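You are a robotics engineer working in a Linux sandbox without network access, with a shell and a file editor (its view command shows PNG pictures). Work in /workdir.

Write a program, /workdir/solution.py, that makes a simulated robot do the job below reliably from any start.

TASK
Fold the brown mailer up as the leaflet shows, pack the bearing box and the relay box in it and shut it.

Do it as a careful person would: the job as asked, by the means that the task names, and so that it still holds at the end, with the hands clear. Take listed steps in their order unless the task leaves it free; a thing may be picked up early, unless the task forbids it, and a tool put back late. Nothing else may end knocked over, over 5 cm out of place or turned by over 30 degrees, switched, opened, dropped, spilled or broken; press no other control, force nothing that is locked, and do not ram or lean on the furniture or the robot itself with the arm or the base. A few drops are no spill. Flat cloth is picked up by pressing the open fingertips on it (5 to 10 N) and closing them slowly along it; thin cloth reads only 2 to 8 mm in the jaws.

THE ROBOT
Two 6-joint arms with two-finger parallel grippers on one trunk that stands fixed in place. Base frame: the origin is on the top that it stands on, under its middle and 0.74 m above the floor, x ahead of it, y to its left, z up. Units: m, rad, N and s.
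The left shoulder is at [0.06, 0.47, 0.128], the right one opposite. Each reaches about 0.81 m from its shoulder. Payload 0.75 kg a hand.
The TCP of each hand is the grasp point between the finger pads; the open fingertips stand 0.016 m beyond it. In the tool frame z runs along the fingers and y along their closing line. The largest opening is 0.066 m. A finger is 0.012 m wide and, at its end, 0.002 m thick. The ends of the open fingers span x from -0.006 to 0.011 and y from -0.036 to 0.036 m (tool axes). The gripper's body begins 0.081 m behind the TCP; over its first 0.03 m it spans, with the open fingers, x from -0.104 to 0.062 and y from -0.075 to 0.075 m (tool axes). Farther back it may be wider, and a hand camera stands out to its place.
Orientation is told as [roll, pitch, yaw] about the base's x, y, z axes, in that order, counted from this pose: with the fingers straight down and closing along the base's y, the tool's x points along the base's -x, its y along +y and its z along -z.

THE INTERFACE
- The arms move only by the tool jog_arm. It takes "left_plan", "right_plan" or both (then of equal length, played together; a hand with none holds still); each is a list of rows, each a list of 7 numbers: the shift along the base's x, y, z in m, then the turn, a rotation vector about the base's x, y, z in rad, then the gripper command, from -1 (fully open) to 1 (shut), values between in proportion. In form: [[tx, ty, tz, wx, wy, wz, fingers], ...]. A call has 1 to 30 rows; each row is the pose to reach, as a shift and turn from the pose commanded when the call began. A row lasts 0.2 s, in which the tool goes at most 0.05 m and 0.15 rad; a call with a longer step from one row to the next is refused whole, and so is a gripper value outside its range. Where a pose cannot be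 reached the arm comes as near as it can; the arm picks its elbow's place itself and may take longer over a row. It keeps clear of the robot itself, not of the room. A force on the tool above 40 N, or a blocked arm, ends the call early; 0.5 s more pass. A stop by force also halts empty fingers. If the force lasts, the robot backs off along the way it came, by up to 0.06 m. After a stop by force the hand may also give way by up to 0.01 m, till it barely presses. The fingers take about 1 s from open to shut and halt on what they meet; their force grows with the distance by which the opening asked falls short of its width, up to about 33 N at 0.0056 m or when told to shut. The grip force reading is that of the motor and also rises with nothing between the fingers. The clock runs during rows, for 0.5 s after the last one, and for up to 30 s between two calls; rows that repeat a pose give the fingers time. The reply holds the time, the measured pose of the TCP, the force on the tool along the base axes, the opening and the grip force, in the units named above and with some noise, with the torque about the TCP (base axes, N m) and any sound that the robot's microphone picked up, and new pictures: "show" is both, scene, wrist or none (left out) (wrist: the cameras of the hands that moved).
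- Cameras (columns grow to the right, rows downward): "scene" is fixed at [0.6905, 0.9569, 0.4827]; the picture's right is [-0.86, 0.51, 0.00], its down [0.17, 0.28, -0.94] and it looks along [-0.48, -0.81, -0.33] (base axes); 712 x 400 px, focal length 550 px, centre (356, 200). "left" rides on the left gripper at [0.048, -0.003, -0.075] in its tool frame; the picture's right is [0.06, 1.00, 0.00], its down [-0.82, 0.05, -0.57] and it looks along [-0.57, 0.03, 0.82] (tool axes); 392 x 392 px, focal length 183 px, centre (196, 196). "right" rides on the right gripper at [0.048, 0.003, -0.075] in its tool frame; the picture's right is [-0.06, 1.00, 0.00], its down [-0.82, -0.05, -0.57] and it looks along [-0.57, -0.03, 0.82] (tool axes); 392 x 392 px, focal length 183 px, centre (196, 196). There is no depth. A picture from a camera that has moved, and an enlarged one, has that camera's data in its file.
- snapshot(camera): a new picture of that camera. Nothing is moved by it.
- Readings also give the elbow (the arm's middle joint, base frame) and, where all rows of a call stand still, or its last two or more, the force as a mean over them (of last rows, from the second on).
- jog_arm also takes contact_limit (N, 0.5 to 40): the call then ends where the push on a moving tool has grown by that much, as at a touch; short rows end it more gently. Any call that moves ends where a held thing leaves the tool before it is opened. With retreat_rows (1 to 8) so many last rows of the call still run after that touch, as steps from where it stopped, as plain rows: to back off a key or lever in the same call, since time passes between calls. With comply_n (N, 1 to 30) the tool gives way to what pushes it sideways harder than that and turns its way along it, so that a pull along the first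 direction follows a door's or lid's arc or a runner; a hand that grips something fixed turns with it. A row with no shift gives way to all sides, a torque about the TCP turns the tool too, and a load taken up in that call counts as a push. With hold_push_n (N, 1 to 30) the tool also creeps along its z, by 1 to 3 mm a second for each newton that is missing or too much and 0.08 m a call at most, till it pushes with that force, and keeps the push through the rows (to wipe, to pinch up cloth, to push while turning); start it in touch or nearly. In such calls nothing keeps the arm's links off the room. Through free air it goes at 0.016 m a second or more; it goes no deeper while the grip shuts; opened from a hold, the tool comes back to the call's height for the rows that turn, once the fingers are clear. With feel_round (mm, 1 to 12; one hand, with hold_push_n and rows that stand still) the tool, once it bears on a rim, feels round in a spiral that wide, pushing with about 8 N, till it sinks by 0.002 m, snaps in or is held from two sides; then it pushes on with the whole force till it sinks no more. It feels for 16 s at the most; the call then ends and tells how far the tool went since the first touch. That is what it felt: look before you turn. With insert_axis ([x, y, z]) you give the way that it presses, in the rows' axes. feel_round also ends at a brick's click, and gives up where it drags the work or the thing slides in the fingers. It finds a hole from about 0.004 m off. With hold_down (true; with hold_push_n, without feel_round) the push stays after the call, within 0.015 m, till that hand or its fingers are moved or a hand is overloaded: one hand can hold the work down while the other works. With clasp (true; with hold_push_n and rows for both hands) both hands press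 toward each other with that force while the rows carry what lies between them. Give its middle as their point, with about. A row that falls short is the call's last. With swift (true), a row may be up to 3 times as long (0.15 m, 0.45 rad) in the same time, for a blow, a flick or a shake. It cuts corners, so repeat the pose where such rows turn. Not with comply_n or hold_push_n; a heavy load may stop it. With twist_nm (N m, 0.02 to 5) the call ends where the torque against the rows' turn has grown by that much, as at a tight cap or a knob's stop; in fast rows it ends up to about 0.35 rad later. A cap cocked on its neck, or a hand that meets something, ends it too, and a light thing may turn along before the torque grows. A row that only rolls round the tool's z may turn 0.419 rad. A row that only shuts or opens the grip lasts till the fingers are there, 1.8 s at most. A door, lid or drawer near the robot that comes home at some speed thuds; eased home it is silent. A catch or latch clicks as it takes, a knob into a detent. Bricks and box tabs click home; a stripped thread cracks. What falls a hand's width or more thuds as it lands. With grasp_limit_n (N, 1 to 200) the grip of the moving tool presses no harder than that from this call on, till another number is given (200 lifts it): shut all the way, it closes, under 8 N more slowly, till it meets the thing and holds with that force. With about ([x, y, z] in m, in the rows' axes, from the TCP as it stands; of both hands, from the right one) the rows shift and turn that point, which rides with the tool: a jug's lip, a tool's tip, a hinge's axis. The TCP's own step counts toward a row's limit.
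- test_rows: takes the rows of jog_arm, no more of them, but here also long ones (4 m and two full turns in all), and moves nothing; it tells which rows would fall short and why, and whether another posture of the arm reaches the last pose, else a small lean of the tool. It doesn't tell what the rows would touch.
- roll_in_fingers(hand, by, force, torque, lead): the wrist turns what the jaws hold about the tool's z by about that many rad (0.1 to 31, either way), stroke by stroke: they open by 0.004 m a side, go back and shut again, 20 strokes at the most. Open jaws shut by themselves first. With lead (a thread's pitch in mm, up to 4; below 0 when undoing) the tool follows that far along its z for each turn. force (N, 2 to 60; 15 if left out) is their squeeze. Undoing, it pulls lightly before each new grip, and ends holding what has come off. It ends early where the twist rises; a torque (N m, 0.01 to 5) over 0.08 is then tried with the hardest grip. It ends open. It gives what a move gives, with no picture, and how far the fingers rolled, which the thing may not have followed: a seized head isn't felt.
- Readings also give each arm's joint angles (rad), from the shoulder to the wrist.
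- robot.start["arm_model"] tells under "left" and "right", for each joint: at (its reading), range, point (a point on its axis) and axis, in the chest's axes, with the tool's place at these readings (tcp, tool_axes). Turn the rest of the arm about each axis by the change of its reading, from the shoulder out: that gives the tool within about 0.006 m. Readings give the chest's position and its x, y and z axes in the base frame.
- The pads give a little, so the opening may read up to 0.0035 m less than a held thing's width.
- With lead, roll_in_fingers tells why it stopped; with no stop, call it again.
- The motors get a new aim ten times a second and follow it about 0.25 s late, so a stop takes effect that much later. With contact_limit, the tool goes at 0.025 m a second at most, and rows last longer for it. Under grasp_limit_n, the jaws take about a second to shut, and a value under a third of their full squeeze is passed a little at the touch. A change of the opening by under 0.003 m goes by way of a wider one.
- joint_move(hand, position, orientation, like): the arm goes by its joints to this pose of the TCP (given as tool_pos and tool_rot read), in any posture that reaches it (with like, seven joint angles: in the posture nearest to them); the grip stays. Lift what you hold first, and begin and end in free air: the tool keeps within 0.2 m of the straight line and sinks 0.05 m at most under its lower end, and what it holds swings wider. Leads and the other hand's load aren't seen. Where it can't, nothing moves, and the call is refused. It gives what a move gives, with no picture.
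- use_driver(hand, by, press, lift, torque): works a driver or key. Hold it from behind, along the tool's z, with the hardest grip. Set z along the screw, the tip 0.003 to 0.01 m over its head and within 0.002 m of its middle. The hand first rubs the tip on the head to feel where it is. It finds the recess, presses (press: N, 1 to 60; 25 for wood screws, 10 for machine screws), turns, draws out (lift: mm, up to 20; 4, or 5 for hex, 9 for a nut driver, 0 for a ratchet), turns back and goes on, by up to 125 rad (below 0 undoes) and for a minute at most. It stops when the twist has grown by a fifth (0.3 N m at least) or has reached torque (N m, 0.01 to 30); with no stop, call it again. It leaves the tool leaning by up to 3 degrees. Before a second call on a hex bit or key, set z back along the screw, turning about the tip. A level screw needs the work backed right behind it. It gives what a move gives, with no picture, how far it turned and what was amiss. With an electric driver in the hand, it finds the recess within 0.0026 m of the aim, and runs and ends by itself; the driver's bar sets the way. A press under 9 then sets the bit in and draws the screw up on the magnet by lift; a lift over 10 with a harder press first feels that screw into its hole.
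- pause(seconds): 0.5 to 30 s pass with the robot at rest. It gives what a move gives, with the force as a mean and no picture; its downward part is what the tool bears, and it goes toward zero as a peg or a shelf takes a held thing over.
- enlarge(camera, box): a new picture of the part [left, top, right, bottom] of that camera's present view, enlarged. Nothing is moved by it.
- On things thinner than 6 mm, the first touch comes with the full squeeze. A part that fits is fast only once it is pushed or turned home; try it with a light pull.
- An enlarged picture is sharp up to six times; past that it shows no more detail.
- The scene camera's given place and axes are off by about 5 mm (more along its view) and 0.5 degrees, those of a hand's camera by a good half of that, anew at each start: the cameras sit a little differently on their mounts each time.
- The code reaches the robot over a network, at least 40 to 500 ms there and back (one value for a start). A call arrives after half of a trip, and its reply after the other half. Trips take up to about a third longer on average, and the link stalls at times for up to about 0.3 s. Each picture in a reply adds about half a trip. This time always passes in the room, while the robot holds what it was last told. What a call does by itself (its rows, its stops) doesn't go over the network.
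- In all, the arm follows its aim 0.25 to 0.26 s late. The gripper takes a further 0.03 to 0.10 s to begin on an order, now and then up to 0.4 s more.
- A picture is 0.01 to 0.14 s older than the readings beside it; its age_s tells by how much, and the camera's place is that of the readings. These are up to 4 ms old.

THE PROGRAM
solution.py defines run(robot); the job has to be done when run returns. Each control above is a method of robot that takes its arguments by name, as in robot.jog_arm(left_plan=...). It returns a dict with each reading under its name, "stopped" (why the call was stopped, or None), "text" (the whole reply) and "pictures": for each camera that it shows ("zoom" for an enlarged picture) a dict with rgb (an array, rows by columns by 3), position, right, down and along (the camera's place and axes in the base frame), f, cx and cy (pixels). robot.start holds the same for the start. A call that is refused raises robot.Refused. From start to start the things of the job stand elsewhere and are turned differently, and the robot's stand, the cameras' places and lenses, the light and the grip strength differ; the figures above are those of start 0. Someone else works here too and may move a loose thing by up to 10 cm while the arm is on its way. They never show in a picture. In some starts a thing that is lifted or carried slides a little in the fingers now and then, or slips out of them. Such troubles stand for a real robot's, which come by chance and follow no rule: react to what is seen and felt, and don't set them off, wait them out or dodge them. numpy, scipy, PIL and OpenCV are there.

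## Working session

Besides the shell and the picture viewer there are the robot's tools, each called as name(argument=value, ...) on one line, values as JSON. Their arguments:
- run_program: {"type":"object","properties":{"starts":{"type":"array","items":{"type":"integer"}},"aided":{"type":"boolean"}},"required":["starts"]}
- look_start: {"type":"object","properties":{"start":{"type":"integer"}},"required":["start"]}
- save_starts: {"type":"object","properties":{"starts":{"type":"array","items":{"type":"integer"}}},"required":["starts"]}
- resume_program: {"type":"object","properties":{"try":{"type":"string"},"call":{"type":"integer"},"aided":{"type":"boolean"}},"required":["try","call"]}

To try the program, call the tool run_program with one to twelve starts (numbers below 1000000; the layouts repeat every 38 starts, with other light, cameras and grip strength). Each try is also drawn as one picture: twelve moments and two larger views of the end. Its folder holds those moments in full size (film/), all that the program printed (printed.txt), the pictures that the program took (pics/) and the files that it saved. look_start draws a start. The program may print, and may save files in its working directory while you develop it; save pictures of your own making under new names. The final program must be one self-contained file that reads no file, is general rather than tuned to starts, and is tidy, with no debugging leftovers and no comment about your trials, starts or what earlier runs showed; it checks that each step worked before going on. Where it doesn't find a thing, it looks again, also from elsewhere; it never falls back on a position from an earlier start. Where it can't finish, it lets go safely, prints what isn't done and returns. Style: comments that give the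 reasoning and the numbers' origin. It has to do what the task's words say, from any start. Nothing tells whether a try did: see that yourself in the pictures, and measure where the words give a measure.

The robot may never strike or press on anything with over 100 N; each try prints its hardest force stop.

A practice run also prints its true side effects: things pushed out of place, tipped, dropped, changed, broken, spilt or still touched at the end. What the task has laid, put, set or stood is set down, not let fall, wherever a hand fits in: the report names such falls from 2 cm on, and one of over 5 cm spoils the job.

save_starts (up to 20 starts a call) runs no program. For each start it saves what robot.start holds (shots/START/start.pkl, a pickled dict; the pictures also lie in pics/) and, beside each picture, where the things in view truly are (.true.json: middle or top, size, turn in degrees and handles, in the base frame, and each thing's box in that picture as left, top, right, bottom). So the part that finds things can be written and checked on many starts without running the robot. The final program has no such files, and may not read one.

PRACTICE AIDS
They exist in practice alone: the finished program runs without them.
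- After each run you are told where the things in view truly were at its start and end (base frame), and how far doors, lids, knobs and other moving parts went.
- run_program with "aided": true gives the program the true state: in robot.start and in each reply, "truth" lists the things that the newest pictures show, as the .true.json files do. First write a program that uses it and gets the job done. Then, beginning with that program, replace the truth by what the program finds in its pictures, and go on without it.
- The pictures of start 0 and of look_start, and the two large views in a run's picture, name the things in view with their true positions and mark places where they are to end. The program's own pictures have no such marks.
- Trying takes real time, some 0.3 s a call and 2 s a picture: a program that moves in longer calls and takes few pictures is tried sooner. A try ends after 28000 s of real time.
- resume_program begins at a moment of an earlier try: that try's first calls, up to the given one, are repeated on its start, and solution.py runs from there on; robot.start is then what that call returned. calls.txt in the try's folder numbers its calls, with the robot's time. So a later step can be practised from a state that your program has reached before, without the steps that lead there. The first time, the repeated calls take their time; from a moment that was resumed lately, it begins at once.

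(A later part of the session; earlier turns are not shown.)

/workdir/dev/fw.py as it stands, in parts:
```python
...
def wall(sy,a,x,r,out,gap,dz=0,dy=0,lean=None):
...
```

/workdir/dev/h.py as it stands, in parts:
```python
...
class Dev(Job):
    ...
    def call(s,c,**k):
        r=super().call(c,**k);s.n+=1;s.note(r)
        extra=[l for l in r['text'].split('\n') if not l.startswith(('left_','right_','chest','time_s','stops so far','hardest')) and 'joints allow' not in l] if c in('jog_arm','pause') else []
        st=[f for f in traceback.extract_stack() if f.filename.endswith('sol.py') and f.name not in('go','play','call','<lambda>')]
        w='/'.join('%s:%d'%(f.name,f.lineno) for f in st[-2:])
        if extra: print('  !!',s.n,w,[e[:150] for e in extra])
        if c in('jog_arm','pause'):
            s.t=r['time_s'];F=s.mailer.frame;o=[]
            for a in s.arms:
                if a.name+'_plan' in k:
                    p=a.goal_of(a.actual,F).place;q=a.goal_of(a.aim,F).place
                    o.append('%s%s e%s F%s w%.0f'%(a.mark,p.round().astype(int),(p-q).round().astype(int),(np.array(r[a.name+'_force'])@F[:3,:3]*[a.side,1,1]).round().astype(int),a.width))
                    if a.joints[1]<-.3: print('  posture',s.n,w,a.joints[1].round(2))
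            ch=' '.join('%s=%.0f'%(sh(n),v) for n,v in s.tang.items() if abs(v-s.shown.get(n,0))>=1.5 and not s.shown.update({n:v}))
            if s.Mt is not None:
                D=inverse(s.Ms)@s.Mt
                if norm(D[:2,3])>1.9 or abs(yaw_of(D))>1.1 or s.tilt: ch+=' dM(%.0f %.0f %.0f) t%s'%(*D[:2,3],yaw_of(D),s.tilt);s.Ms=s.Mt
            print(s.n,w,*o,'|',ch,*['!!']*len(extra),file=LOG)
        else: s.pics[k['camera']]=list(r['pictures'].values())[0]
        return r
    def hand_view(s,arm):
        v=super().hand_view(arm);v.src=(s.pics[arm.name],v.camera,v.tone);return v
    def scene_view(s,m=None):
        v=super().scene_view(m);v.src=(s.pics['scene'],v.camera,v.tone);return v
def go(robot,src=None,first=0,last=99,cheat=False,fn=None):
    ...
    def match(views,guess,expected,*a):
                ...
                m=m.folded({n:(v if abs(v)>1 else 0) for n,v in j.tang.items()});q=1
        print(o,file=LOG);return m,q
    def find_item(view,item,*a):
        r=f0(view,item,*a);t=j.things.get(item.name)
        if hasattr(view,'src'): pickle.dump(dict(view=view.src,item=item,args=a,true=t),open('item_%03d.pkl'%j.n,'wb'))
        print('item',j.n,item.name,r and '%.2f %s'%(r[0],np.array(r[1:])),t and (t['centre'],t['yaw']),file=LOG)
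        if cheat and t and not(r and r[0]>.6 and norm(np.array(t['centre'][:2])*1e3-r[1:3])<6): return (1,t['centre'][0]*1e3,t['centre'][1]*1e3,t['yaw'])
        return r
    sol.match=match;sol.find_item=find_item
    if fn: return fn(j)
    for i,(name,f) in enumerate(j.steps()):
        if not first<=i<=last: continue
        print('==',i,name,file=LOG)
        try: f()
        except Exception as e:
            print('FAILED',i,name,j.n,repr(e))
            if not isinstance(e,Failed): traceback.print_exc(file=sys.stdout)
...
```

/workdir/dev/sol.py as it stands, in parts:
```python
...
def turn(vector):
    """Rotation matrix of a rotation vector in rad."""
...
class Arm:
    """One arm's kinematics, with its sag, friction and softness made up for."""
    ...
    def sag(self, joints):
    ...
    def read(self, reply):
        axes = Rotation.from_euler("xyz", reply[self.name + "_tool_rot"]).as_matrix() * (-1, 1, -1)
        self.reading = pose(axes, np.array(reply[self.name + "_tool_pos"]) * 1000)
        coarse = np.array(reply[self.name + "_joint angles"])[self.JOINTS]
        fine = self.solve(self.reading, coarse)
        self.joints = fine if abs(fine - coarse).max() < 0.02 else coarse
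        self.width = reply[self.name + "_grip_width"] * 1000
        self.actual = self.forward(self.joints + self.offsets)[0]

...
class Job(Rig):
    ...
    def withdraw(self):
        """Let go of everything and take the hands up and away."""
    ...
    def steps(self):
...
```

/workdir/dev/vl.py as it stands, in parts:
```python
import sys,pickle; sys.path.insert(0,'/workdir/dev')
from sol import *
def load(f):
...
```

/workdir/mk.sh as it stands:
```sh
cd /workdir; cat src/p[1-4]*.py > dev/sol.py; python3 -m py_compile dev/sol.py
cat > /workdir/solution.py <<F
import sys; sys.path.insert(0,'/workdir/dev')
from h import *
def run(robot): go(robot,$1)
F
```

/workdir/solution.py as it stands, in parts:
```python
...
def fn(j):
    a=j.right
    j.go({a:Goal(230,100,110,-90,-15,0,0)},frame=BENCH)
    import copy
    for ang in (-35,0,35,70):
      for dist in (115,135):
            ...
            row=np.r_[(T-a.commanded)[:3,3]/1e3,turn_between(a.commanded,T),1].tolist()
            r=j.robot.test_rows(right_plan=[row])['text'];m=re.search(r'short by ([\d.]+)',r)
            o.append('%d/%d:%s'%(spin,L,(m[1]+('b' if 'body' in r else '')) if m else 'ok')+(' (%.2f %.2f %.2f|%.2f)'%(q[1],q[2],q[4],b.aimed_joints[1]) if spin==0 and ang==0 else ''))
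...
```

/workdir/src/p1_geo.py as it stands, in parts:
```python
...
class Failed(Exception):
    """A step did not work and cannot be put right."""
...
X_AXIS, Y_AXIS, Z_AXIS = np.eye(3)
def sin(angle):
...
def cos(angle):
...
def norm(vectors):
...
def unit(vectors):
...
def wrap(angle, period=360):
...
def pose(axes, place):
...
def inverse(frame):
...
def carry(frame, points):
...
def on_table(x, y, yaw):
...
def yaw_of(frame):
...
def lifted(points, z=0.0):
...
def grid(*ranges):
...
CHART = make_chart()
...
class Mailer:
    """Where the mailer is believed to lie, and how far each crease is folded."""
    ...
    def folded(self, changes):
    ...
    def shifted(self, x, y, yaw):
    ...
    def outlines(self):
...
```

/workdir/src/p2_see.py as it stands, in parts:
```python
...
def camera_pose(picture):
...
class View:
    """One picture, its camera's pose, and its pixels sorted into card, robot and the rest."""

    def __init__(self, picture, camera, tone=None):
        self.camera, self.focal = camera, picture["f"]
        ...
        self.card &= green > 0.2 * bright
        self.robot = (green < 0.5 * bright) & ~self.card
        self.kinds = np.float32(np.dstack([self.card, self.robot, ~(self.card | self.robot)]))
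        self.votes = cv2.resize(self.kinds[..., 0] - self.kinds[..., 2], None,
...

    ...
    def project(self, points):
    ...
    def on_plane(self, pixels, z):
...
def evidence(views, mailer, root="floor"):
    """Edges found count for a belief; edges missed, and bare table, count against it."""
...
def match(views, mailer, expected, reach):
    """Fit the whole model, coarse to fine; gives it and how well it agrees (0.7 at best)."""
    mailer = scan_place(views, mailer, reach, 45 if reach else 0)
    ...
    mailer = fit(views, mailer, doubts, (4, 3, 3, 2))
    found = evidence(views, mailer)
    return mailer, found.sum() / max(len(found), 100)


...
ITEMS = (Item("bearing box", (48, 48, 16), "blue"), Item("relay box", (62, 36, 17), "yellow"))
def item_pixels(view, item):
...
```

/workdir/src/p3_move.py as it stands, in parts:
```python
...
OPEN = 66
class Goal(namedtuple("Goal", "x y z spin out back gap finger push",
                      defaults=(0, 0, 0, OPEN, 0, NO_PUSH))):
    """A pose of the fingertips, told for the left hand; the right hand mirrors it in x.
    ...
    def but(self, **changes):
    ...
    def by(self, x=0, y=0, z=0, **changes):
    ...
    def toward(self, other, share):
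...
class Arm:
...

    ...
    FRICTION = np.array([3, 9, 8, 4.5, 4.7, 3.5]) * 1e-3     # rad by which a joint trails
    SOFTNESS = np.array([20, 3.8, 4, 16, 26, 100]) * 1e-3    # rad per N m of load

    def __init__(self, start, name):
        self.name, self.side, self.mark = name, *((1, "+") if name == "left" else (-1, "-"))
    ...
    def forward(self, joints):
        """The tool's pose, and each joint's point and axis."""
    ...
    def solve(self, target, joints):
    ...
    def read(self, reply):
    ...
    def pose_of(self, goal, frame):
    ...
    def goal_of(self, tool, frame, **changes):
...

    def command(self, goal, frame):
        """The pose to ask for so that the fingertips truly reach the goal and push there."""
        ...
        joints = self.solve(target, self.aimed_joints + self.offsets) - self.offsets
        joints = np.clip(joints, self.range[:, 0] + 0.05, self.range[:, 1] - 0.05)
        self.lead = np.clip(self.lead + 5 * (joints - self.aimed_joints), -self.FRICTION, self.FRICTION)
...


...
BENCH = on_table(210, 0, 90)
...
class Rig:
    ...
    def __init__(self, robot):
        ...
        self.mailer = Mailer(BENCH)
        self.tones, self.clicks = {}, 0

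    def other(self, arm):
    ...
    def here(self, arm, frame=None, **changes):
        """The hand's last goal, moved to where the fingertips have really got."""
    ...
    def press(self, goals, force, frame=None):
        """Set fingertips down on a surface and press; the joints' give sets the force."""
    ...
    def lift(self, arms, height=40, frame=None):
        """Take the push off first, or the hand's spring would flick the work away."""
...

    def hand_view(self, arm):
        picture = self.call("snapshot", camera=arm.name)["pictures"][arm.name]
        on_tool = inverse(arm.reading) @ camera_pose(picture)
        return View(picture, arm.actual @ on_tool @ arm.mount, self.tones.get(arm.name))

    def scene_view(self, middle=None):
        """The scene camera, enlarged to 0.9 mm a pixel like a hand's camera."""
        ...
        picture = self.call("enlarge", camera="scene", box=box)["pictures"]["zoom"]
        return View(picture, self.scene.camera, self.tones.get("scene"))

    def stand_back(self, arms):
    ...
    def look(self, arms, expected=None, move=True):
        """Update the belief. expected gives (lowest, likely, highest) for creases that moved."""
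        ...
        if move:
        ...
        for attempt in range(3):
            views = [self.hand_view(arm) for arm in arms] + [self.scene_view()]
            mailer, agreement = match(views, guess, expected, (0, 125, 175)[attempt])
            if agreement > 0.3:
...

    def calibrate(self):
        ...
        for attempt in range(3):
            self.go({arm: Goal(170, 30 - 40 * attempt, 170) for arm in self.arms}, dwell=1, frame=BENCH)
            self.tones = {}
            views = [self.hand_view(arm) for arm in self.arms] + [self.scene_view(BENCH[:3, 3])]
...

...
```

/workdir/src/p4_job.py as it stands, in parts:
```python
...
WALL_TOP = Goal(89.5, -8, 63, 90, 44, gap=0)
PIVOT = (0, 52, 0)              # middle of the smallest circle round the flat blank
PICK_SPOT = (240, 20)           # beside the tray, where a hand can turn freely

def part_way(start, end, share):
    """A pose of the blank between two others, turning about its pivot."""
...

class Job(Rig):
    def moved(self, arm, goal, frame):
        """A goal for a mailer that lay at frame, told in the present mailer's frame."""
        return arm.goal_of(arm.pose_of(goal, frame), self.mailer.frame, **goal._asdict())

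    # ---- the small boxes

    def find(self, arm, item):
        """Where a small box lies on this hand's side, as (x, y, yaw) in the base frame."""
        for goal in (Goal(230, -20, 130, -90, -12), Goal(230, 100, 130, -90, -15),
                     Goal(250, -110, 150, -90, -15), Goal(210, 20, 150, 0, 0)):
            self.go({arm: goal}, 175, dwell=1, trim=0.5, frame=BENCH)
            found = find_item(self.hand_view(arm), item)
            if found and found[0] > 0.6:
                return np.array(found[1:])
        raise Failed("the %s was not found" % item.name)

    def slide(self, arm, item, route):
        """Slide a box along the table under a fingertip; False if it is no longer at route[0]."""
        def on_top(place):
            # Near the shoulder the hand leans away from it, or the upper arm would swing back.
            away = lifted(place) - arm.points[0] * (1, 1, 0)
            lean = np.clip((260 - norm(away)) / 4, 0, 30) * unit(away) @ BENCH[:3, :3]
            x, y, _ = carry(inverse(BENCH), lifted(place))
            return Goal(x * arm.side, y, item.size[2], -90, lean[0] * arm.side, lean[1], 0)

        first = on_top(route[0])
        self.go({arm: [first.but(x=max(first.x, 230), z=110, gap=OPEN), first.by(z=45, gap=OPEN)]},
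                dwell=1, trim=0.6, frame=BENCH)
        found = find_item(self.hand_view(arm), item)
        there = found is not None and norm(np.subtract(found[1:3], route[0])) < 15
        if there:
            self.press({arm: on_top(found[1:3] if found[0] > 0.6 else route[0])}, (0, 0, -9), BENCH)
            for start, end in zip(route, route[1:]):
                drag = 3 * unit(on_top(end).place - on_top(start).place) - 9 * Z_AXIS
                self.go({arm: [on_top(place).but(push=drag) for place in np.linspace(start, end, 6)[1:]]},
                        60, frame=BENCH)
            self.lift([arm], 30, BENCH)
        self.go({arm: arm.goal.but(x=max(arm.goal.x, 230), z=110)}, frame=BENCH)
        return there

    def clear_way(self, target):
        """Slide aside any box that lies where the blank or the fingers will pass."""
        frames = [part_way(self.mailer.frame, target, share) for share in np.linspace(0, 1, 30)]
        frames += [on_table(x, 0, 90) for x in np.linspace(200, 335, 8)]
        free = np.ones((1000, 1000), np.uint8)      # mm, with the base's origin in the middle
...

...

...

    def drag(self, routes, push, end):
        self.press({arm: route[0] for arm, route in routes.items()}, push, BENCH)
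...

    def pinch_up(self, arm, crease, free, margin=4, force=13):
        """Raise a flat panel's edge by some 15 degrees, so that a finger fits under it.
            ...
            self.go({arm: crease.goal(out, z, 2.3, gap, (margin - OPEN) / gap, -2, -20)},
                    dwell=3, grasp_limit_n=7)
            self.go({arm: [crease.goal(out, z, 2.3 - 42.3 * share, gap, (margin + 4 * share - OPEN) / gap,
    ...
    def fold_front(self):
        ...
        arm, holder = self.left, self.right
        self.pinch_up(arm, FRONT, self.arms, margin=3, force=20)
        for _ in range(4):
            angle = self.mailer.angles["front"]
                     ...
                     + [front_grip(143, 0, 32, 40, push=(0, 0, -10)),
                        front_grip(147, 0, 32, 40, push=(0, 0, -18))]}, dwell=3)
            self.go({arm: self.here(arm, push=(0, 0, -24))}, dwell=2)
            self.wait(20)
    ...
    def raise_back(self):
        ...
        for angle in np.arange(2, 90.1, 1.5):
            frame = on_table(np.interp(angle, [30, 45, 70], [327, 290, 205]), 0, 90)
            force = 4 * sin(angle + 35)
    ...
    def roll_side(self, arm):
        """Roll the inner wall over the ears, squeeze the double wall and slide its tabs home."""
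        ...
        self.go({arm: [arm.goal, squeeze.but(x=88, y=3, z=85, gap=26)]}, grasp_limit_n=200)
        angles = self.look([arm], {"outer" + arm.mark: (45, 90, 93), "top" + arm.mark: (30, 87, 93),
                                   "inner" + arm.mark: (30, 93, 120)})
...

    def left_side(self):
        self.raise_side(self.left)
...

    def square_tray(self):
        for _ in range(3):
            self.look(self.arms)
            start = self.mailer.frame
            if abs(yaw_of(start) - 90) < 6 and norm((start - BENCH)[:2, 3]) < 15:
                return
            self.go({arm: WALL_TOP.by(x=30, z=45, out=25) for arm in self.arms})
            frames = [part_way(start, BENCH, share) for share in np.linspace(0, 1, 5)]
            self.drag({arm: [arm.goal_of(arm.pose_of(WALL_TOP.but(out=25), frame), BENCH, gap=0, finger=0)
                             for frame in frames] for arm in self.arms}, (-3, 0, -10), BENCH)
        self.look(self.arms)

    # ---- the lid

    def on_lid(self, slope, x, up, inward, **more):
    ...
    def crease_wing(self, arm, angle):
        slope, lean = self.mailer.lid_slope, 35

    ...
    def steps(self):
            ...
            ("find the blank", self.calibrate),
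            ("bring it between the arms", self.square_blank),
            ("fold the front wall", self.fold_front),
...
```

```bash
cd /workdir && cat > dev/ed.py <<'E'
def sub(p,a,b,n=1):
    p='/workdir/'+p;s=open(p).read()
    assert s.count(a)>=1,(p,a[:60]); assert n==0 or s.count(a)==n,(p,a[:60],s.count(a))
    open(p,'w').write(s.replace(a,b))
def between(p,a,z,b):
    p='/workdir/'+p;s=open(p).read();i=s.index(a);k=s.index(z,i+1) if z else len(s)
    open(p,'w').write(s[:i]+b+s[k:])
P1,P2,P3,P4='src/p1_geo.py','src/p2_see.py','src/p3_move.py','src/p4_job.py'
E
python3 - <<'E'
import sys; sys.path.insert(0,'dev')
from ed import *
# ---- seeing
sub(P2,"def __init__(self, picture, camera, tone=None):","def __init__(self, picture, camera, tone=None, hulls=()):")
sub(P2,"""        self.robot = (green < 0.5 * bright) & ~self.card
""","""        # Its lit faces look like the table, so the hulls round the arms are left out as well.
        robot = np.uint8(green < 0.5 * bright)
        for hull in hulls:
            cv2.fillConvexPoly(robot, cv2.convexHull(np.int32(self.project(hull))), 1)
        self.robot = (robot > 0) & ~self.card
""")
sub(P2,"""    found = evidence(views, mailer)
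    return mailer, found.sum() / max(len(found), 100)
""","""    found = [evidence([view], mailer) for view in views]
    return mailer, max(scores.sum() / max(len(scores), 150) for scores in found)
""")
sub(P2,"gives it and how well it agrees (0.7 at best)","gives it and how well the best view agrees (0.7 at most)")
between(P2,"def find_item(",None,'''Sighting = namedtuple("Sighting", "misfit place yaw")
SHARP = 1.8     # misfit in mm below which a box has been seen whole


def find_item(view, item, zone, floor=0.0):
    """The best match for a small box that lies in zone (a test on places), or None.

    The white label splits its coloured top, so patches less than a box's length
    apart are joined, and the hull round them is compared with the box's outline.
    """
    mask = cv2.morphologyEx(np.uint8(item_pixels(view, item)), cv2.MORPH_OPEN, np.ones((2, 2)))
    pixels = np.argwhere(mask)[:, ::-1] - 1.0       # an even kernel shifts the mask by a pixel
    spots = view.on_plane(pixels, floor + item.size[2] * 0.7)[:, :2]
    pixels, spots = pixels[zone(spots)], spots[zone(spots)]
    corners = grid((-0.5, 0.5), (-0.5, 0.5), (0, 1)) * item.size + Z_AXIS * floor
    ways = np.c_[cos(np.arange(0, 360, 10)), sin(np.arange(0, 360, 10))].T
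    matches = []
    for _ in range(5):
        if len(spots) < 20:
            break
        seeds = spots[::len(spots) // 20]
        middle = max(seeds, key=lambda seed: (norm(spots - seed) < 40).sum())
        middle = spots[norm(spots - middle) < 70].mean(0)
        near = norm(spots - middle) < 70
        extent = (pixels[near] @ ways).max(0)
        pixels, spots = pixels[~near], spots[~near]

        def misfit(place):
            # Blur takes up to 3 pixels off the coloured patches, all round.
            excess = (view.project(carry(on_table(*place), corners)) @ ways).max(0) - extent
            return excess - np.clip(excess.mean(), 0, 3)

        best = min((least_squares(misfit, [*middle, yaw], loss="soft_l1", max_nfev=25)
                    for yaw in (0, 45, 90, 135)), key=lambda result: result.cost)
        pixel = norm(lifted(middle) - view.camera[:3, 3]) / view.focal
        matches.append(Sighting(pixel * np.sqrt(np.mean(best.fun ** 2)), best.x[:2], best.x[2]))
    return min((found for found in matches if found.misfit < 22),
               key=lambda found: found.misfit, default=None)
''')
# ---- moving
between(P3,"    def command(self, goal, frame):","        joints = np.clip(joints, self.range",'''    def hulls(self):
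        """Corners of boxes round the gripper, the wrist and the forearm."""
        points, cube = self.forward(self.joints + self.offsets)[1], grid(*[(-35, 35)] * 3)
        body = np.r_[grid((-104, 62), (-75, 75), (-81, -150)), grid((0,), (-36, 36), (16,))]
        links = ((carry(self.actual, (0, 0, -150)), points[4]), (points[4], points[2]))
        return [carry(self.actual, body)] + [np.r_[a + cube, b + cube] for a, b in links]

    def command(self, goal, frame):
        """The pose to ask for so that the fingertips truly reach the goal and push there."""
        for _ in range(6):
            self.goal, self.aim = goal, self.pose_of(goal, frame)
            target = pose(self.aim[:3, :3], self.aim[:3, 3] + self.bias)
            joints = self.solve(target, self.aimed_joints + self.offsets) - self.offsets
            if joints[1] > self.BACKMOST - 0.005:
                break
            # Leaning the hand inward takes the wrist away from the shoulder, degree for degree.
            goal = goal.but(out=goal.out - min(20, np.degrees(self.BACKMOST - joints[1])))
''')
sub(P3,"""# rad per N m of load
""","""# rad per N m of load
    BACKMOST = -0.22    # rad; a wall can stand so near that the upper arm meets it at -0.3
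""")
between(P3,"    def hand_view(self, arm):","    def scene_view",'''    def hand_view(self, arm):
        picture = self.call("snapshot", camera=arm.name)["pictures"][arm.name]
        camera = arm.actual @ inverse(arm.reading) @ camera_pose(picture) @ arm.mount
        return View(picture, camera, self.tones.get(arm.name), self.other(arm).hulls()[:1])

''')
sub(P3,"""        return View(picture, self.scene.camera, self.tones.get("scene"))""","""        hulls = self.left.hulls() + self.right.hulls()
        return View(picture, self.scene.camera, self.tones.get("scene"), hulls)""")
sub(P3,"""            views = [self.hand_view(arm) for arm in arms] + [self.scene_view()]
            mailer, agreement = match(views, guess""","""            self.views = [self.hand_view(arm) for arm in arms] + [self.scene_view()]
            mailer, agreement = match(self.views, guess""")
sub(P3,"self.tones, self.clicks = {}, 0","self.tones, self.views, self.clicks = {}, [], 0")
sub(P3,"for arm in self.arms}, dwell=1, frame=BENCH)\n            self.tones = {}","for arm in self.arms}, dwell=1, frame=BENCH)\n            self.tones = {}")
# ---- job
between(P4,"class Job(Rig):","    def moved(",'''class Job(Rig):
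    def __init__(self, robot):
        super().__init__(robot)
        self.seen = {}              # for each small box, the hand on its side and its last place
        self.first_x = None         # how far ahead the blank was found

    @property
    def safe_x(self):
        """The table may end 120 mm past the blank's middle; this keeps the whole floor on it."""
        return min(BENCH[0, 3], self.first_x + 60)

''')
between(P4,"    # ---- the small boxes","    def drag(",'''    # ---- the small boxes

    @staticmethod
    def on_box(arm, item, place):
        """Shut fingertips on a box on the table, the gripper's long side away from the lid."""
        # Near the shoulder the hand leans away from it, or the gripper would meet the arm's base.
        away = lifted(place) - arm.points[0] * (1, 1, 0)
        lean = np.clip((260 - norm(away)) / 3, 0, 42) * unit(away) @ BENCH[:3, :3]
        x, y, _ = carry(inverse(BENCH), lifted(place)) + lean / 4
        return Goal(x * arm.side, y, item.size[2], -90 if y > 60 else 90, lean[0] * arm.side, lean[1], 0)

    def sight(self, arm, item, goal):
        """Look for a box from this goal. The hand goes there high up and wide of the lid."""
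        def zone(spots):
            return (abs(spots - (170, 310 * arm.side)) < (290, 210)).all(-1)

        last, way = self.here(arm, BENCH), []
        if norm((goal.place - last.place)[:2]) > 40 or abs(goal.spin - last.spin) > 30:
            way = [last.but(z=max(last.z, 100))] + [g.but(x=max(g.x, 230), z=125) for g in (last, goal)]
        self.go({arm: way + [goal]}, 150, dwell=1, trim=0.7, frame=BENCH)
        return find_item(self.hand_view(arm), item, zone)

    def find(self, item):
        """Spot a box from afar, then measure it from close above, where the hand stays."""
        first, place = self.seen[item]
        lookouts = (Goal(230, -20, 130, -90, -12), Goal(230, 100, 130, -90, -15),
                    Goal(250, -110, 150, -90, -15), Goal(210, 20, 150))
        for arm in (first, self.other(first)):
            for lookout in (None, *lookouts):
                if lookout:
                    found = self.sight(arm, item, lookout)
                    place = found and found.place
                for _ in range(3):
                    if place is not None:
                        found = self.sight(arm, item, self.on_box(arm, item, place).by(z=45, gap=OPEN))
                        if found and found.misfit < SHARP and norm(found.place - place) < 30:
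                            self.seen[item] = arm, found.place
                            return arm, found
                        place = found and found.place
                place = None
        raise Failed("the %s was not found" % item.name)

    def slide(self, arm, route, frame):
        """Slide a box under a fingertip: the pad grips its top better than the ground does."""
        self.press({arm: route[0]}, (0, 0, -9), frame)
        for start, end in zip(route, route[1:]):
            drag = 3 * unit(end.place - start.place) - 9 * Z_AXIS
            self.go({arm: [start.toward(end, share).but(spin=route[0].spin, push=drag)
                           for share in (0.2, 1)]}, 60, dwell=1, frame=frame)
        self.lift([arm], 40, frame)

    def shift(self, arm, item, places):
        self.slide(arm, [self.on_box(arm, item, place) for place in places], BENCH)
        self.seen[item] = arm, places[-1]

    def clear_way(self, target):
        """Slide aside any box that lies where the blank or the fingers will pass."""
        frames = [part_way(self.mailer.frame, target, share) for share in np.linspace(0, 1, 30)]
        frames += [on_table(x, 0, 90) for x in np.linspace(min(200, target[0, 3]), 335, 8)]
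        free = np.ones((1200, 1200), np.uint8)      # mm, with the base's origin in the middle
        for frame in frames:
            for outline in Mailer(frame).outlines():
                cv2.fillPoly(free, [np.int32(outline[:, 1::-1] + 600)], 0)
        room = cv2.distanceTransform(free, cv2.DIST_L2, 5)
        for item, side in zip(ITEMS, (-1, 1)):
            self.seen[item] = self.left if side * self.mailer.frame[1, 0] > 0 else self.right, None
            for _ in range(5):
                arm, (_, place, _) = self.find(item)
                if room[tuple(np.int32(place + 600))] > 46:     # half a diagonal and 10 mm
                    break
                spots = grid(np.arange(min(place[0], self.first_x - 70), max(place[0], self.first_x + 90), 5),
                             arm.side * np.arange(170, 390, 5))
                lack = np.maximum(0, 64 - room[tuple(np.int32(spots + 600).T)])
                lack += np.maximum(0, 170 - norm(spots - arm.points[0, :2]))
                self.shift(arm, item, [place, spots[np.argmin(norm(spots - place) + 10 * lack)]])
            else:
                raise Failed("the %s lies in the way" % item.name)
            self.go({arm: [arm.goal.but(z=110), Goal(230, 0, 125, arm.goal.spin)]}, 150, frame=BENCH)
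            self.stand_back([arm])

    def pack(self):
        side = self.seen[ITEMS[0]][0].side
        for item, x in zip(ITEMS, (BERTH * side, -BERTH * side)):
            for _ in range(8):
                arm = self.pick(item)
                if arm:
                    self.put_in(arm, item, x * arm.side)
                    if self.settle(arm, item, x * arm.side):
                        break
            else:
                raise Failed("the %s is not packed" % item.name)

    def pick(self, item):
        """Bring a box beside the tray and grip it across its width; gives the hand, or None."""
        arm, found = self.find(item)
        spot = carry(BENCH, (PICK_SPOT[0] * arm.side, PICK_SPOT[1], 0))[:2]
        if norm(found.place - spot) > 30:
            # A box that lies behind the lid's wing goes outward first.
            corner = [(found.place[0], spot[1])] if abs(found.place[1]) < abs(spot[1]) - 15 else []
            self.shift(arm, item, [found.place, *corner, spot])
            return None
        period = 90 if item.size[0] == item.size[1] else 180

        def grasp(sighting, spin):
            x, y, _ = carry(inverse(BENCH), lifted(sighting.place))
            return Goal(x * arm.side, y, 3, spin + wrap((sighting.yaw - 90) * arm.side - spin, period))

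        goal = grasp(found, 90)
        again = self.sight(arm, item, goal.by(z=40))
        if not again or again.misfit > SHARP or norm(again.place - found.place) > 15:
            return None
        goal = grasp(again, goal.spin)
        self.go({arm: [goal.by(z=22), goal, goal.but(gap=0)]}, 60, dwell=3, frame=BENCH)
        if self.holds(arm, item):
            return arm
        self.go({arm: [self.here(arm, BENCH, gap=OPEN), goal.by(z=60)]}, frame=BENCH)
        return None

    @staticmethod
    def holds(arm, item):
        return -5 < arm.width - item.size[1] < 3

    def put_in(self, arm, item, x):
        """Carry the box low, lift it just over the wall and set it down in its half of the tray."""
        down = Goal(x, 3, 5, 90, gap=0)
        self.go({arm: [self.here(arm).by(z=14), Goal(215, -5, 17, 90, gap=0), Goal(160, -5, 17, 90, gap=0)]},
                trim=0.7)
        if self.holds(arm, item):
            self.go({arm: [down.but(x=145, y=-5, z=80), down.but(y=-5, z=80), down.but(z=25)]}, trim=0.7)
        if self.holds(arm, item):
            self.go({arm: down}, 25)
        release = self.here(arm, gap=item.size[1] + 9)
        self.go({arm: release}, dwell=2)
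        self.go({arm: [release.by(z=20), release.but(y=-6, z=95)]})

    def settle(self, arm, item, x):
        """Look into the tray and nudge the box clear of where wings and flap go; False if not there."""
        def local(spots):
            return carry(inverse(self.mailer.frame), lifted(spots))[..., :2] * (arm.side, 1)

        above, berth = Goal(x, -6, 95, 90), np.array([x, 4])
        for last in (False, False, True):
            self.go({arm: [arm.goal.but(z=95), above]}, dwell=1)
            self.look([arm], move=False)
            found = find_item(self.views[0], item, lambda spots: (abs(local(spots)) < (88, 56)).all(-1), 3)
            if last or not found or norm(local(found.place) - berth) < 7:
                break
            place = local(found.place)
            top = Goal(*np.clip(place, (-55, -22), (55, 28)), item.size[2] + 3, 90, 0, -15, 0)
            self.slide(arm, [top, top.by(*(berth - place))], self.mailer.frame)
        self.go({arm: above.but(x=160, y=-30, z=130)})
        self.stand_back([arm])
        return bool(found)

    # ---- the blank

    def fetch_blank(self):
        self.first_x = self.mailer.frame[0, 3]
        # Never toward the leaflet, which stands just behind the flap.
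        target = on_table(max(self.safe_x, self.first_x + 5), 0, 90)
        self.clear_way(target)
        self.square_blank(target)

    def square_blank(self, target):
        """Turn and drag the flat blank to target with two fingertips, 45 degrees a stroke."""
        solid = cv2.erode(np.uint8(CHART >= 0), np.ones((25, 25)))
        spots = lifted(np.argwhere(solid[::4, ::4])[:, ::-1] * 4 - 300)
        for _ in range(10):
            self.look(self.arms)
            start = self.mailer.frame
            angle = abs(wrap(yaw_of(start) - 90))
            if angle < 3 and norm((start - target)[:2, 3]) < 7:
                return
            frames = [part_way(start, target, share) for share in np.linspace(0, 1 / (angle // 46 + 1), 7)]
            routes = {}
            for arm in self.arms:
                wanted = carry(frames[3], PIVOT) + (45, 125 * arm.side, 0)
                spot = spots[np.argmin(norm((carry(frames[3], spots) - wanted) * (1, 1.5, 1)))]
                routes[arm] = [Goal(*carry(inverse(BENCH) @ frame, spot)[:2] * (arm.side, 1), 4, 90, 10, gap=0)
                               for frame in frames]
            self.drag(routes, (0, 0, -11), frames[-1])
        raise Failed("the blank could not be brought between the arms")

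''')
sub(P4,"self.square_blank),","self.fetch_blank),")
sub(P4,"PICK_SPOT = (240, 20) ","BERTH = 33                      # each box's place, to either side of the tray's middle\nPICK_SPOT = (240, 20) ")
sub(P4,"margin=4, force=13):","margin=4, force=13, squeeze=7):")
sub(P4,"dwell=3, grasp_limit_n=7)","dwell=3, grasp_limit_n=squeeze)")
sub(P4,"""margin=3, force=20)
""","""margin=3, force=20, squeeze=10)
        if self.mailer.frame[0, 3] < BENCH[0, 3] - 7:
            self.square_blank(BENCH)
""")
sub(P4,"""push=(0, 0, -18))]}, dwell=3)
            self.go({arm: self.here(arm, push=(0, 0, -24))}, dwell=2)""","""push=(0, 0, -15))]}, dwell=12)
            self.go({arm: self.here(arm, push=(0, 0, -21))}, dwell=2)""")
sub(P4,"on_table(np.interp(angle, [30, 45, 70], [327, 290, 205]), 0, 90)","on_table(max(self.safe_x - 10, np.interp(angle, [30, 45, 80], [327, 290, 170])), 0, 90)")
between(P4,"    def square_tray(self):","    # ---- the lid",'''    def square_tray(self):
        target, grip = on_table(self.safe_x, 0, 90), WALL_TOP.but(out=25)
        self.look(self.arms)
        for _ in range(3):
            start = self.mailer.frame
            if abs(yaw_of(start) - 90) < 6 and norm((start - target)[:2, 3] * (1, 0.6)) < 12:
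                return
            self.go({arm: grip.by(x=30, z=45) for arm in self.arms})
            frames = [part_way(start, target, share) for share in np.linspace(0, 1, 5)]
            self.drag({arm: [arm.goal_of(arm.pose_of(grip, frame), BENCH, gap=0, finger=0)
                             for frame in frames] for arm in self.arms}, (-3, 0, -10), target)
            self.look(self.arms)

''')
sub(P4,"slope, lean = self.mailer.lid_slope, 35","slope, lean = self.mailer.lid_slope, 28")
between(P4,"""        angles = self.look([arm], {"outer" + arm.mark: (45, 90, 93)""","    def left_side",'''        wall = [name + arm.mark for name in ("outer", "top", "inner", "front ear", "back ear")]
        self.mailer = self.mailer.folded(dict.fromkeys(wall, 90))
        if self.clicks >= clicks + 2:
            self.look([arm])
            return
        angles = self.look([arm], dict(zip(wall, ((45, 90, 93), (30, 87, 93), (30, 93, 120)))))
        if angles[wall[0]] < 85 or angles[wall[1]] + angles[wall[2]] < 172:
            raise Failed("the tabs of a side wall are not in their slots")

''')
# ---- harness
H='dev/h.py'
sub(H,"""v.src=(s.pics[arm.name],v.camera,v.tone)""","""v.src=(s.pics[arm.name],v.camera,v.tone,s.other(arm).hulls()[:1])""")
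sub(H,"""v.src=(s.pics['scene'],v.camera,v.tone)""","""v.src=(s.pics['scene'],v.camera,v.tone,s.left.hulls()+s.right.hulls())""")
between(H,"    def find_item(view,item,*a):","    sol.match=",'''    def find_item(view,item,zone,*a):
        r=f0(view,item,zone,*a);t=j.things.get(item.name)
        pickle.dump(dict(view=view.src,item=item,args=a,true=t),open('item_%03d.pkl'%j.n,'wb'))
        print('item',j.n,item.name[:5],r and 'm%.1f %s %.0f'%r,t and r and 'err %s %.0f'%(r.place-j.D[:2,3]-np.array(t['centre'][:2])*1e3,wrap(r.yaw-t['yaw'],90)),t and t['centre'],t and t.get('tilt') or '',file=LOG)
        return r
''')
sub(H,"if a.joints[1]<-.3:","if a.joints[1]<-.27:")
sub(H,"if extra: print('  !!',s.n,w,[e[:150] for e in extra])","if extra and not re.search('click, click|roll_side.*left the tool',w+str(extra)): print('  !!',s.n,w,[e[:110] for e in extra])")
E
sh mk.sh 'cheat=False'; cat > dev/tl.py <<'E'
import sys,glob,time; sys.path.insert(0,'/workdir/dev')
from vl import *
rng=np.random.default_rng(0);R=[]
for f in sys.argv[1:]:
    d=load(f);r=rng.uniform(25,100);a=rng.uniform(0,360);g=d['guess'].shifted(r*cos(a),r*sin(a),rng.uniform(-20,20));o=[]
    for reach in (0,125):
        d=load(f);m,q=match(d['V'],g,d['expected'],reach);D=inverse(d['D']@d['Mt'])@m.frame;o+=[q,norm(D[:2,3])+abs(yaw_of(D))]
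    R.append(o)
    if (o[0]>.22 and o[1]>6) or o[3]>6: print(f,round(r),np.round(o,2))
R=np.array(R);print(len(R),'good q min',np.sort(R[R[:,3]<6,2])[:5].round(2))
E
time python3 dev/tl.py $(ls runs/064_start{12,9,3}/look_*.pkl | awk 'NR%2')
```

```text
runs/064_start12/look_448.pkl 55 [ 0.44 14.05  0.48  1.36]
54 good q min [0.42 0.43 0.43 0.44 0.44]
real	0m57.287s
user	0m58.480s
sys	0m0.250s
```

```bash
cd /workdir && python3 - <<'E'
import sys; sys.path.insert(0,'dev')
from ed import *
between(P3,"        for attempt in range(3):\n            self.views","                self.mailer = mailer",'''        for _ in range(3):
            self.views = [self.hand_view(arm) for arm in arms] + [self.scene_view()]
            mailer, agreement = near = match(self.views, guess, expected, 0)
            if agreement < 0.38 or norm((mailer.frame - guess.frame)[:2, 3]) > 12:
                # Someone may have moved it.
                mailer, agreement = max(near, match(self.views, guess, expected, 150), key=lambda m: m[1])
            if agreement > 0.3:
''')
E
sh mk.sh 'cheat=False'; cat > dev/dry.py <<'E'
import sys,traceback; sys.path.insert(0,'/workdir/dev')
import pickle,sol
from sol import *
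class R:
    class Refused(Exception): pass
    def __init__(s):
        s.start=pickle.load(open('/workdir/shots/3/start.pkl','rb'));s.A=[Arm(s.start,n) for n in('left','right')];s.t=0
    def rep(s):
        r=dict(text='heard: click, click',stopped=None)
        for a in s.A:
            T=a.forward(a.joints)[0];r[a.name+'_tool_pos']=T[:3,3]/1e3;r[a.name+'_tool_rot']=Rotation.from_matrix(T[:3,:3]*(-1,1,-1)).as_euler('xyz')
            r[a.name+'_joint angles']=np.insert(a.joints,2,0);r[a.name+'_grip_width']=a.width/1e3;r[a.name+'_force']=[0,0,0]
        return r
    def jog_arm(s,**k):
        for a in s.A:
            C=a.commanded
            for row in k.get(a.name+'_plan',[]):
                a.commanded=pose(turn(row[3:6])@C[:3,:3],C[:3,3]+np.array(row[:3])*1e3);q=a.solve(a.commanded,a.joints);a.joints=q+a.sag(q);a.width=max(2,(1-row[6])*33)
        s.t+=len(k.get('left_plan') or k['right_plan'])*.2+.5
        return s.rep()
    def pause(s,seconds): s.t+=seconds;return s.rep()
W={}
c0=Arm.command
def command(a,g,f):
    T=c0(a,g,f);st=[x for x in traceback.extract_stack() if x.filename.endswith('sol.py') and x.name[0]!='<' and x.name!='go'];w=a.mark+'/'.join('%s:%d'%(x.name,x.lineno) for x in st[-2:])
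    e=norm((a.forward(a.aimed_joints)[0]-a.aim)[:3,3]-a.bias)
    if g.out-a.goal.out>.5 or e>1: W[w]=np.maximum(W.get(w,0),[g.out-a.goal.out,e]).round()
    return T
Arm.command=command
X0=float(sys.argv[1]);BOX={ITEMS[0]:np.array([108.,-353]),ITEMS[1]:np.array([71.,168])}
class J(Job):
    def calibrate(s): s.mailer=Mailer(on_table(X0,10,70));s.stand_back(s.arms)
    def look(s,arms,expected=None,move=True):
        if move: s.stand_back(arms)
        s.mailer=s.mailer.folded({k:v[1] for k,v in (expected or {}).items()});s.views=[None]*3;return s.mailer.angles
    def hand_view(s,a): return None
    def shift(s,a,i,p): super().shift(a,i,p);BOX[i]=np.array(p[-1])
    def holds(s,a,i): BOX[i]=s.mailer.frame[:2,3];return True
sol.find_item=lambda v,i,z,*a:Sighting(1,BOX[i],20) if z(BOX[i]) else None
r=R();j=J(r)
for n,f in j.steps(): f()
j.withdraw();print('t',round(r.t),{k:tuple(v.tolist()) for k,v in W.items()})
E
python3 dev/dry.py 120; python3 dev/dry.py 240
```

```text
t 751 {'-find:930/sight:919': (11.0, 0.0), '+find:930/sight:919': (11.0, 0.0), '+find:934/sight:919': (11.0, 0.0), '+fetch_blank:1060/clear_way:977': (3.0, 0.0), '+left_side:1340/roll_side:1316': (10.0, 0.0), '-right_side:1349/roll_side:1316': (8.0, 0.0), '-find:934/sight:919': (9.0, 0.0), '-fold_wing:1389/crease_wing:1407': (24.0, 0.0), '-fold_wing:1389/crease_wing:1408': (2.0, 0.0), '-fold_wing:1389/crease_wing:1409': (3.0, 0.0), '-fold_wing:1392/pinch_wing:1418': (4.0, 0.0), '-fold_wing:1392/pinch_wing:1419': (9.0, 0.0), '-fold_wing:1392/pinch_wing:1422': (8.0, 0.0), '+fold_wing:1389/crease_wing:1407': (25.0, 0.0), '+fold_wing:1389/crease_wing:1408': (2.0, 0.0), '+fold_wing:1389/crease_wing:1409': (3.0, 0.0), '+fold_wing:1392/pinch_wing:1418': (4.0, 0.0), '+fold_wing:1392/pinch_wing:1419': (9.0, 0.0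), '+fold_wing:1392/pinch_wing:1422': (8.0, 0.0), '+fold_flap:1442': (18.0, 0.0), '+fold_flap:1445': (2.0, 0.0), '+lower_lid:1461': (4.0, 0.0)}
t 737 {'-find:930/sight:919': (11.0, 0.0), '+find:930/sight:919': (11.0, 0.0), '+find:934/sight:919': (10.0, 0.0), '+fetch_blank:1060/clear_way:977': (1.0, 0.0), '+left_side:1340/roll_side:1316': (3.0, 0.0), '-right_side:1349/roll_side:1316': (2.0, 0.0), '-find:934/sight:919': (9.0, 0.0), '-fold_wing:1389/crease_wing:1407': (24.0, 0.0), '-fold_wing:1389/crease_wing:1408': (3.0, 0.0), '-fold_wing:1389/crease_wing:1409': (3.0, 0.0), '-fold_wing:1392/pinch_wing:1418': (4.0, 0.0), '-fold_wing:1392/pinch_wing:1419': (8.0, 7.0), '-fold_wing:1392/pinch_wing:1420': (0.0, 5.0), '-fold_wing:1392/pinch_wing:1422': (7.0, 13.0), '+fold_wing:1389/crease_wing:1407': (24.0, 0.0), '+fold_wing:1389/crease_wing:1408': (3.0, 0.0), '+fold_wing:1389/crease_wing:1409': (3.0, 0.0), '+fold_wing:1392/pinch_wing:1418': (4.0, 0.0), '+fold_wing:1392/pinch_wing:1419': (8.0, 7.0), '+fold_wing:1392/pinch_wing:1420': (0.0, 5.0), '+fold_wing:1392/pinch_wing:1422': (7.0, 13.0), '+fold_flap:1442': (18.0, 0.0), '+lower_lid:1461': (4.0, 0.0)}
```

```bash
cd /workdir && python3 - <<'E'
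import sys; sys.path.insert(0,'dev')
from ed import *
between(P3,"            if joints[1] > self.BACKMOST","        joints = np.clip(joints, self.range",'''            # Leaning the hand inward eases shoulder and wrist, about degree for degree.
            strain = np.degrees(max(self.BACKMOST - joints[1], joints[4] - self.range[4, 1] + 0.07))
            if strain < 0.3:
                break
            goal = goal.but(out=goal.out - min(20, strain))
''')
E
sh mk.sh 'cheat=False'; python3 dev/dry.py 240 | tr ',' '\n' | grep -A1 pinch_wing | tr '\n' ' '
```

```text
 '-fold_wing:1393/pinch_wing:1419': (4.0  0.0)  '-fold_wing:1393/pinch_wing:1420': (8.0  7.0)  '-fold_wing:1393/pinch_wing:1421': (0.0  5.0)  '-fold_wing:1393/pinch_wing:1423': (7.0  13.0) --  '+fold_wing:1393/pinch_wing:1419': (4.0  0.0)  '+fold_wing:1393/pinch_wing:1420': (8.0  7.0)  '+fold_wing:1393/pinch_wing:1421': (0.0  5.0)  '+fold_wing:1393/pinch_wing:1423': (7.0  13.0) 
```

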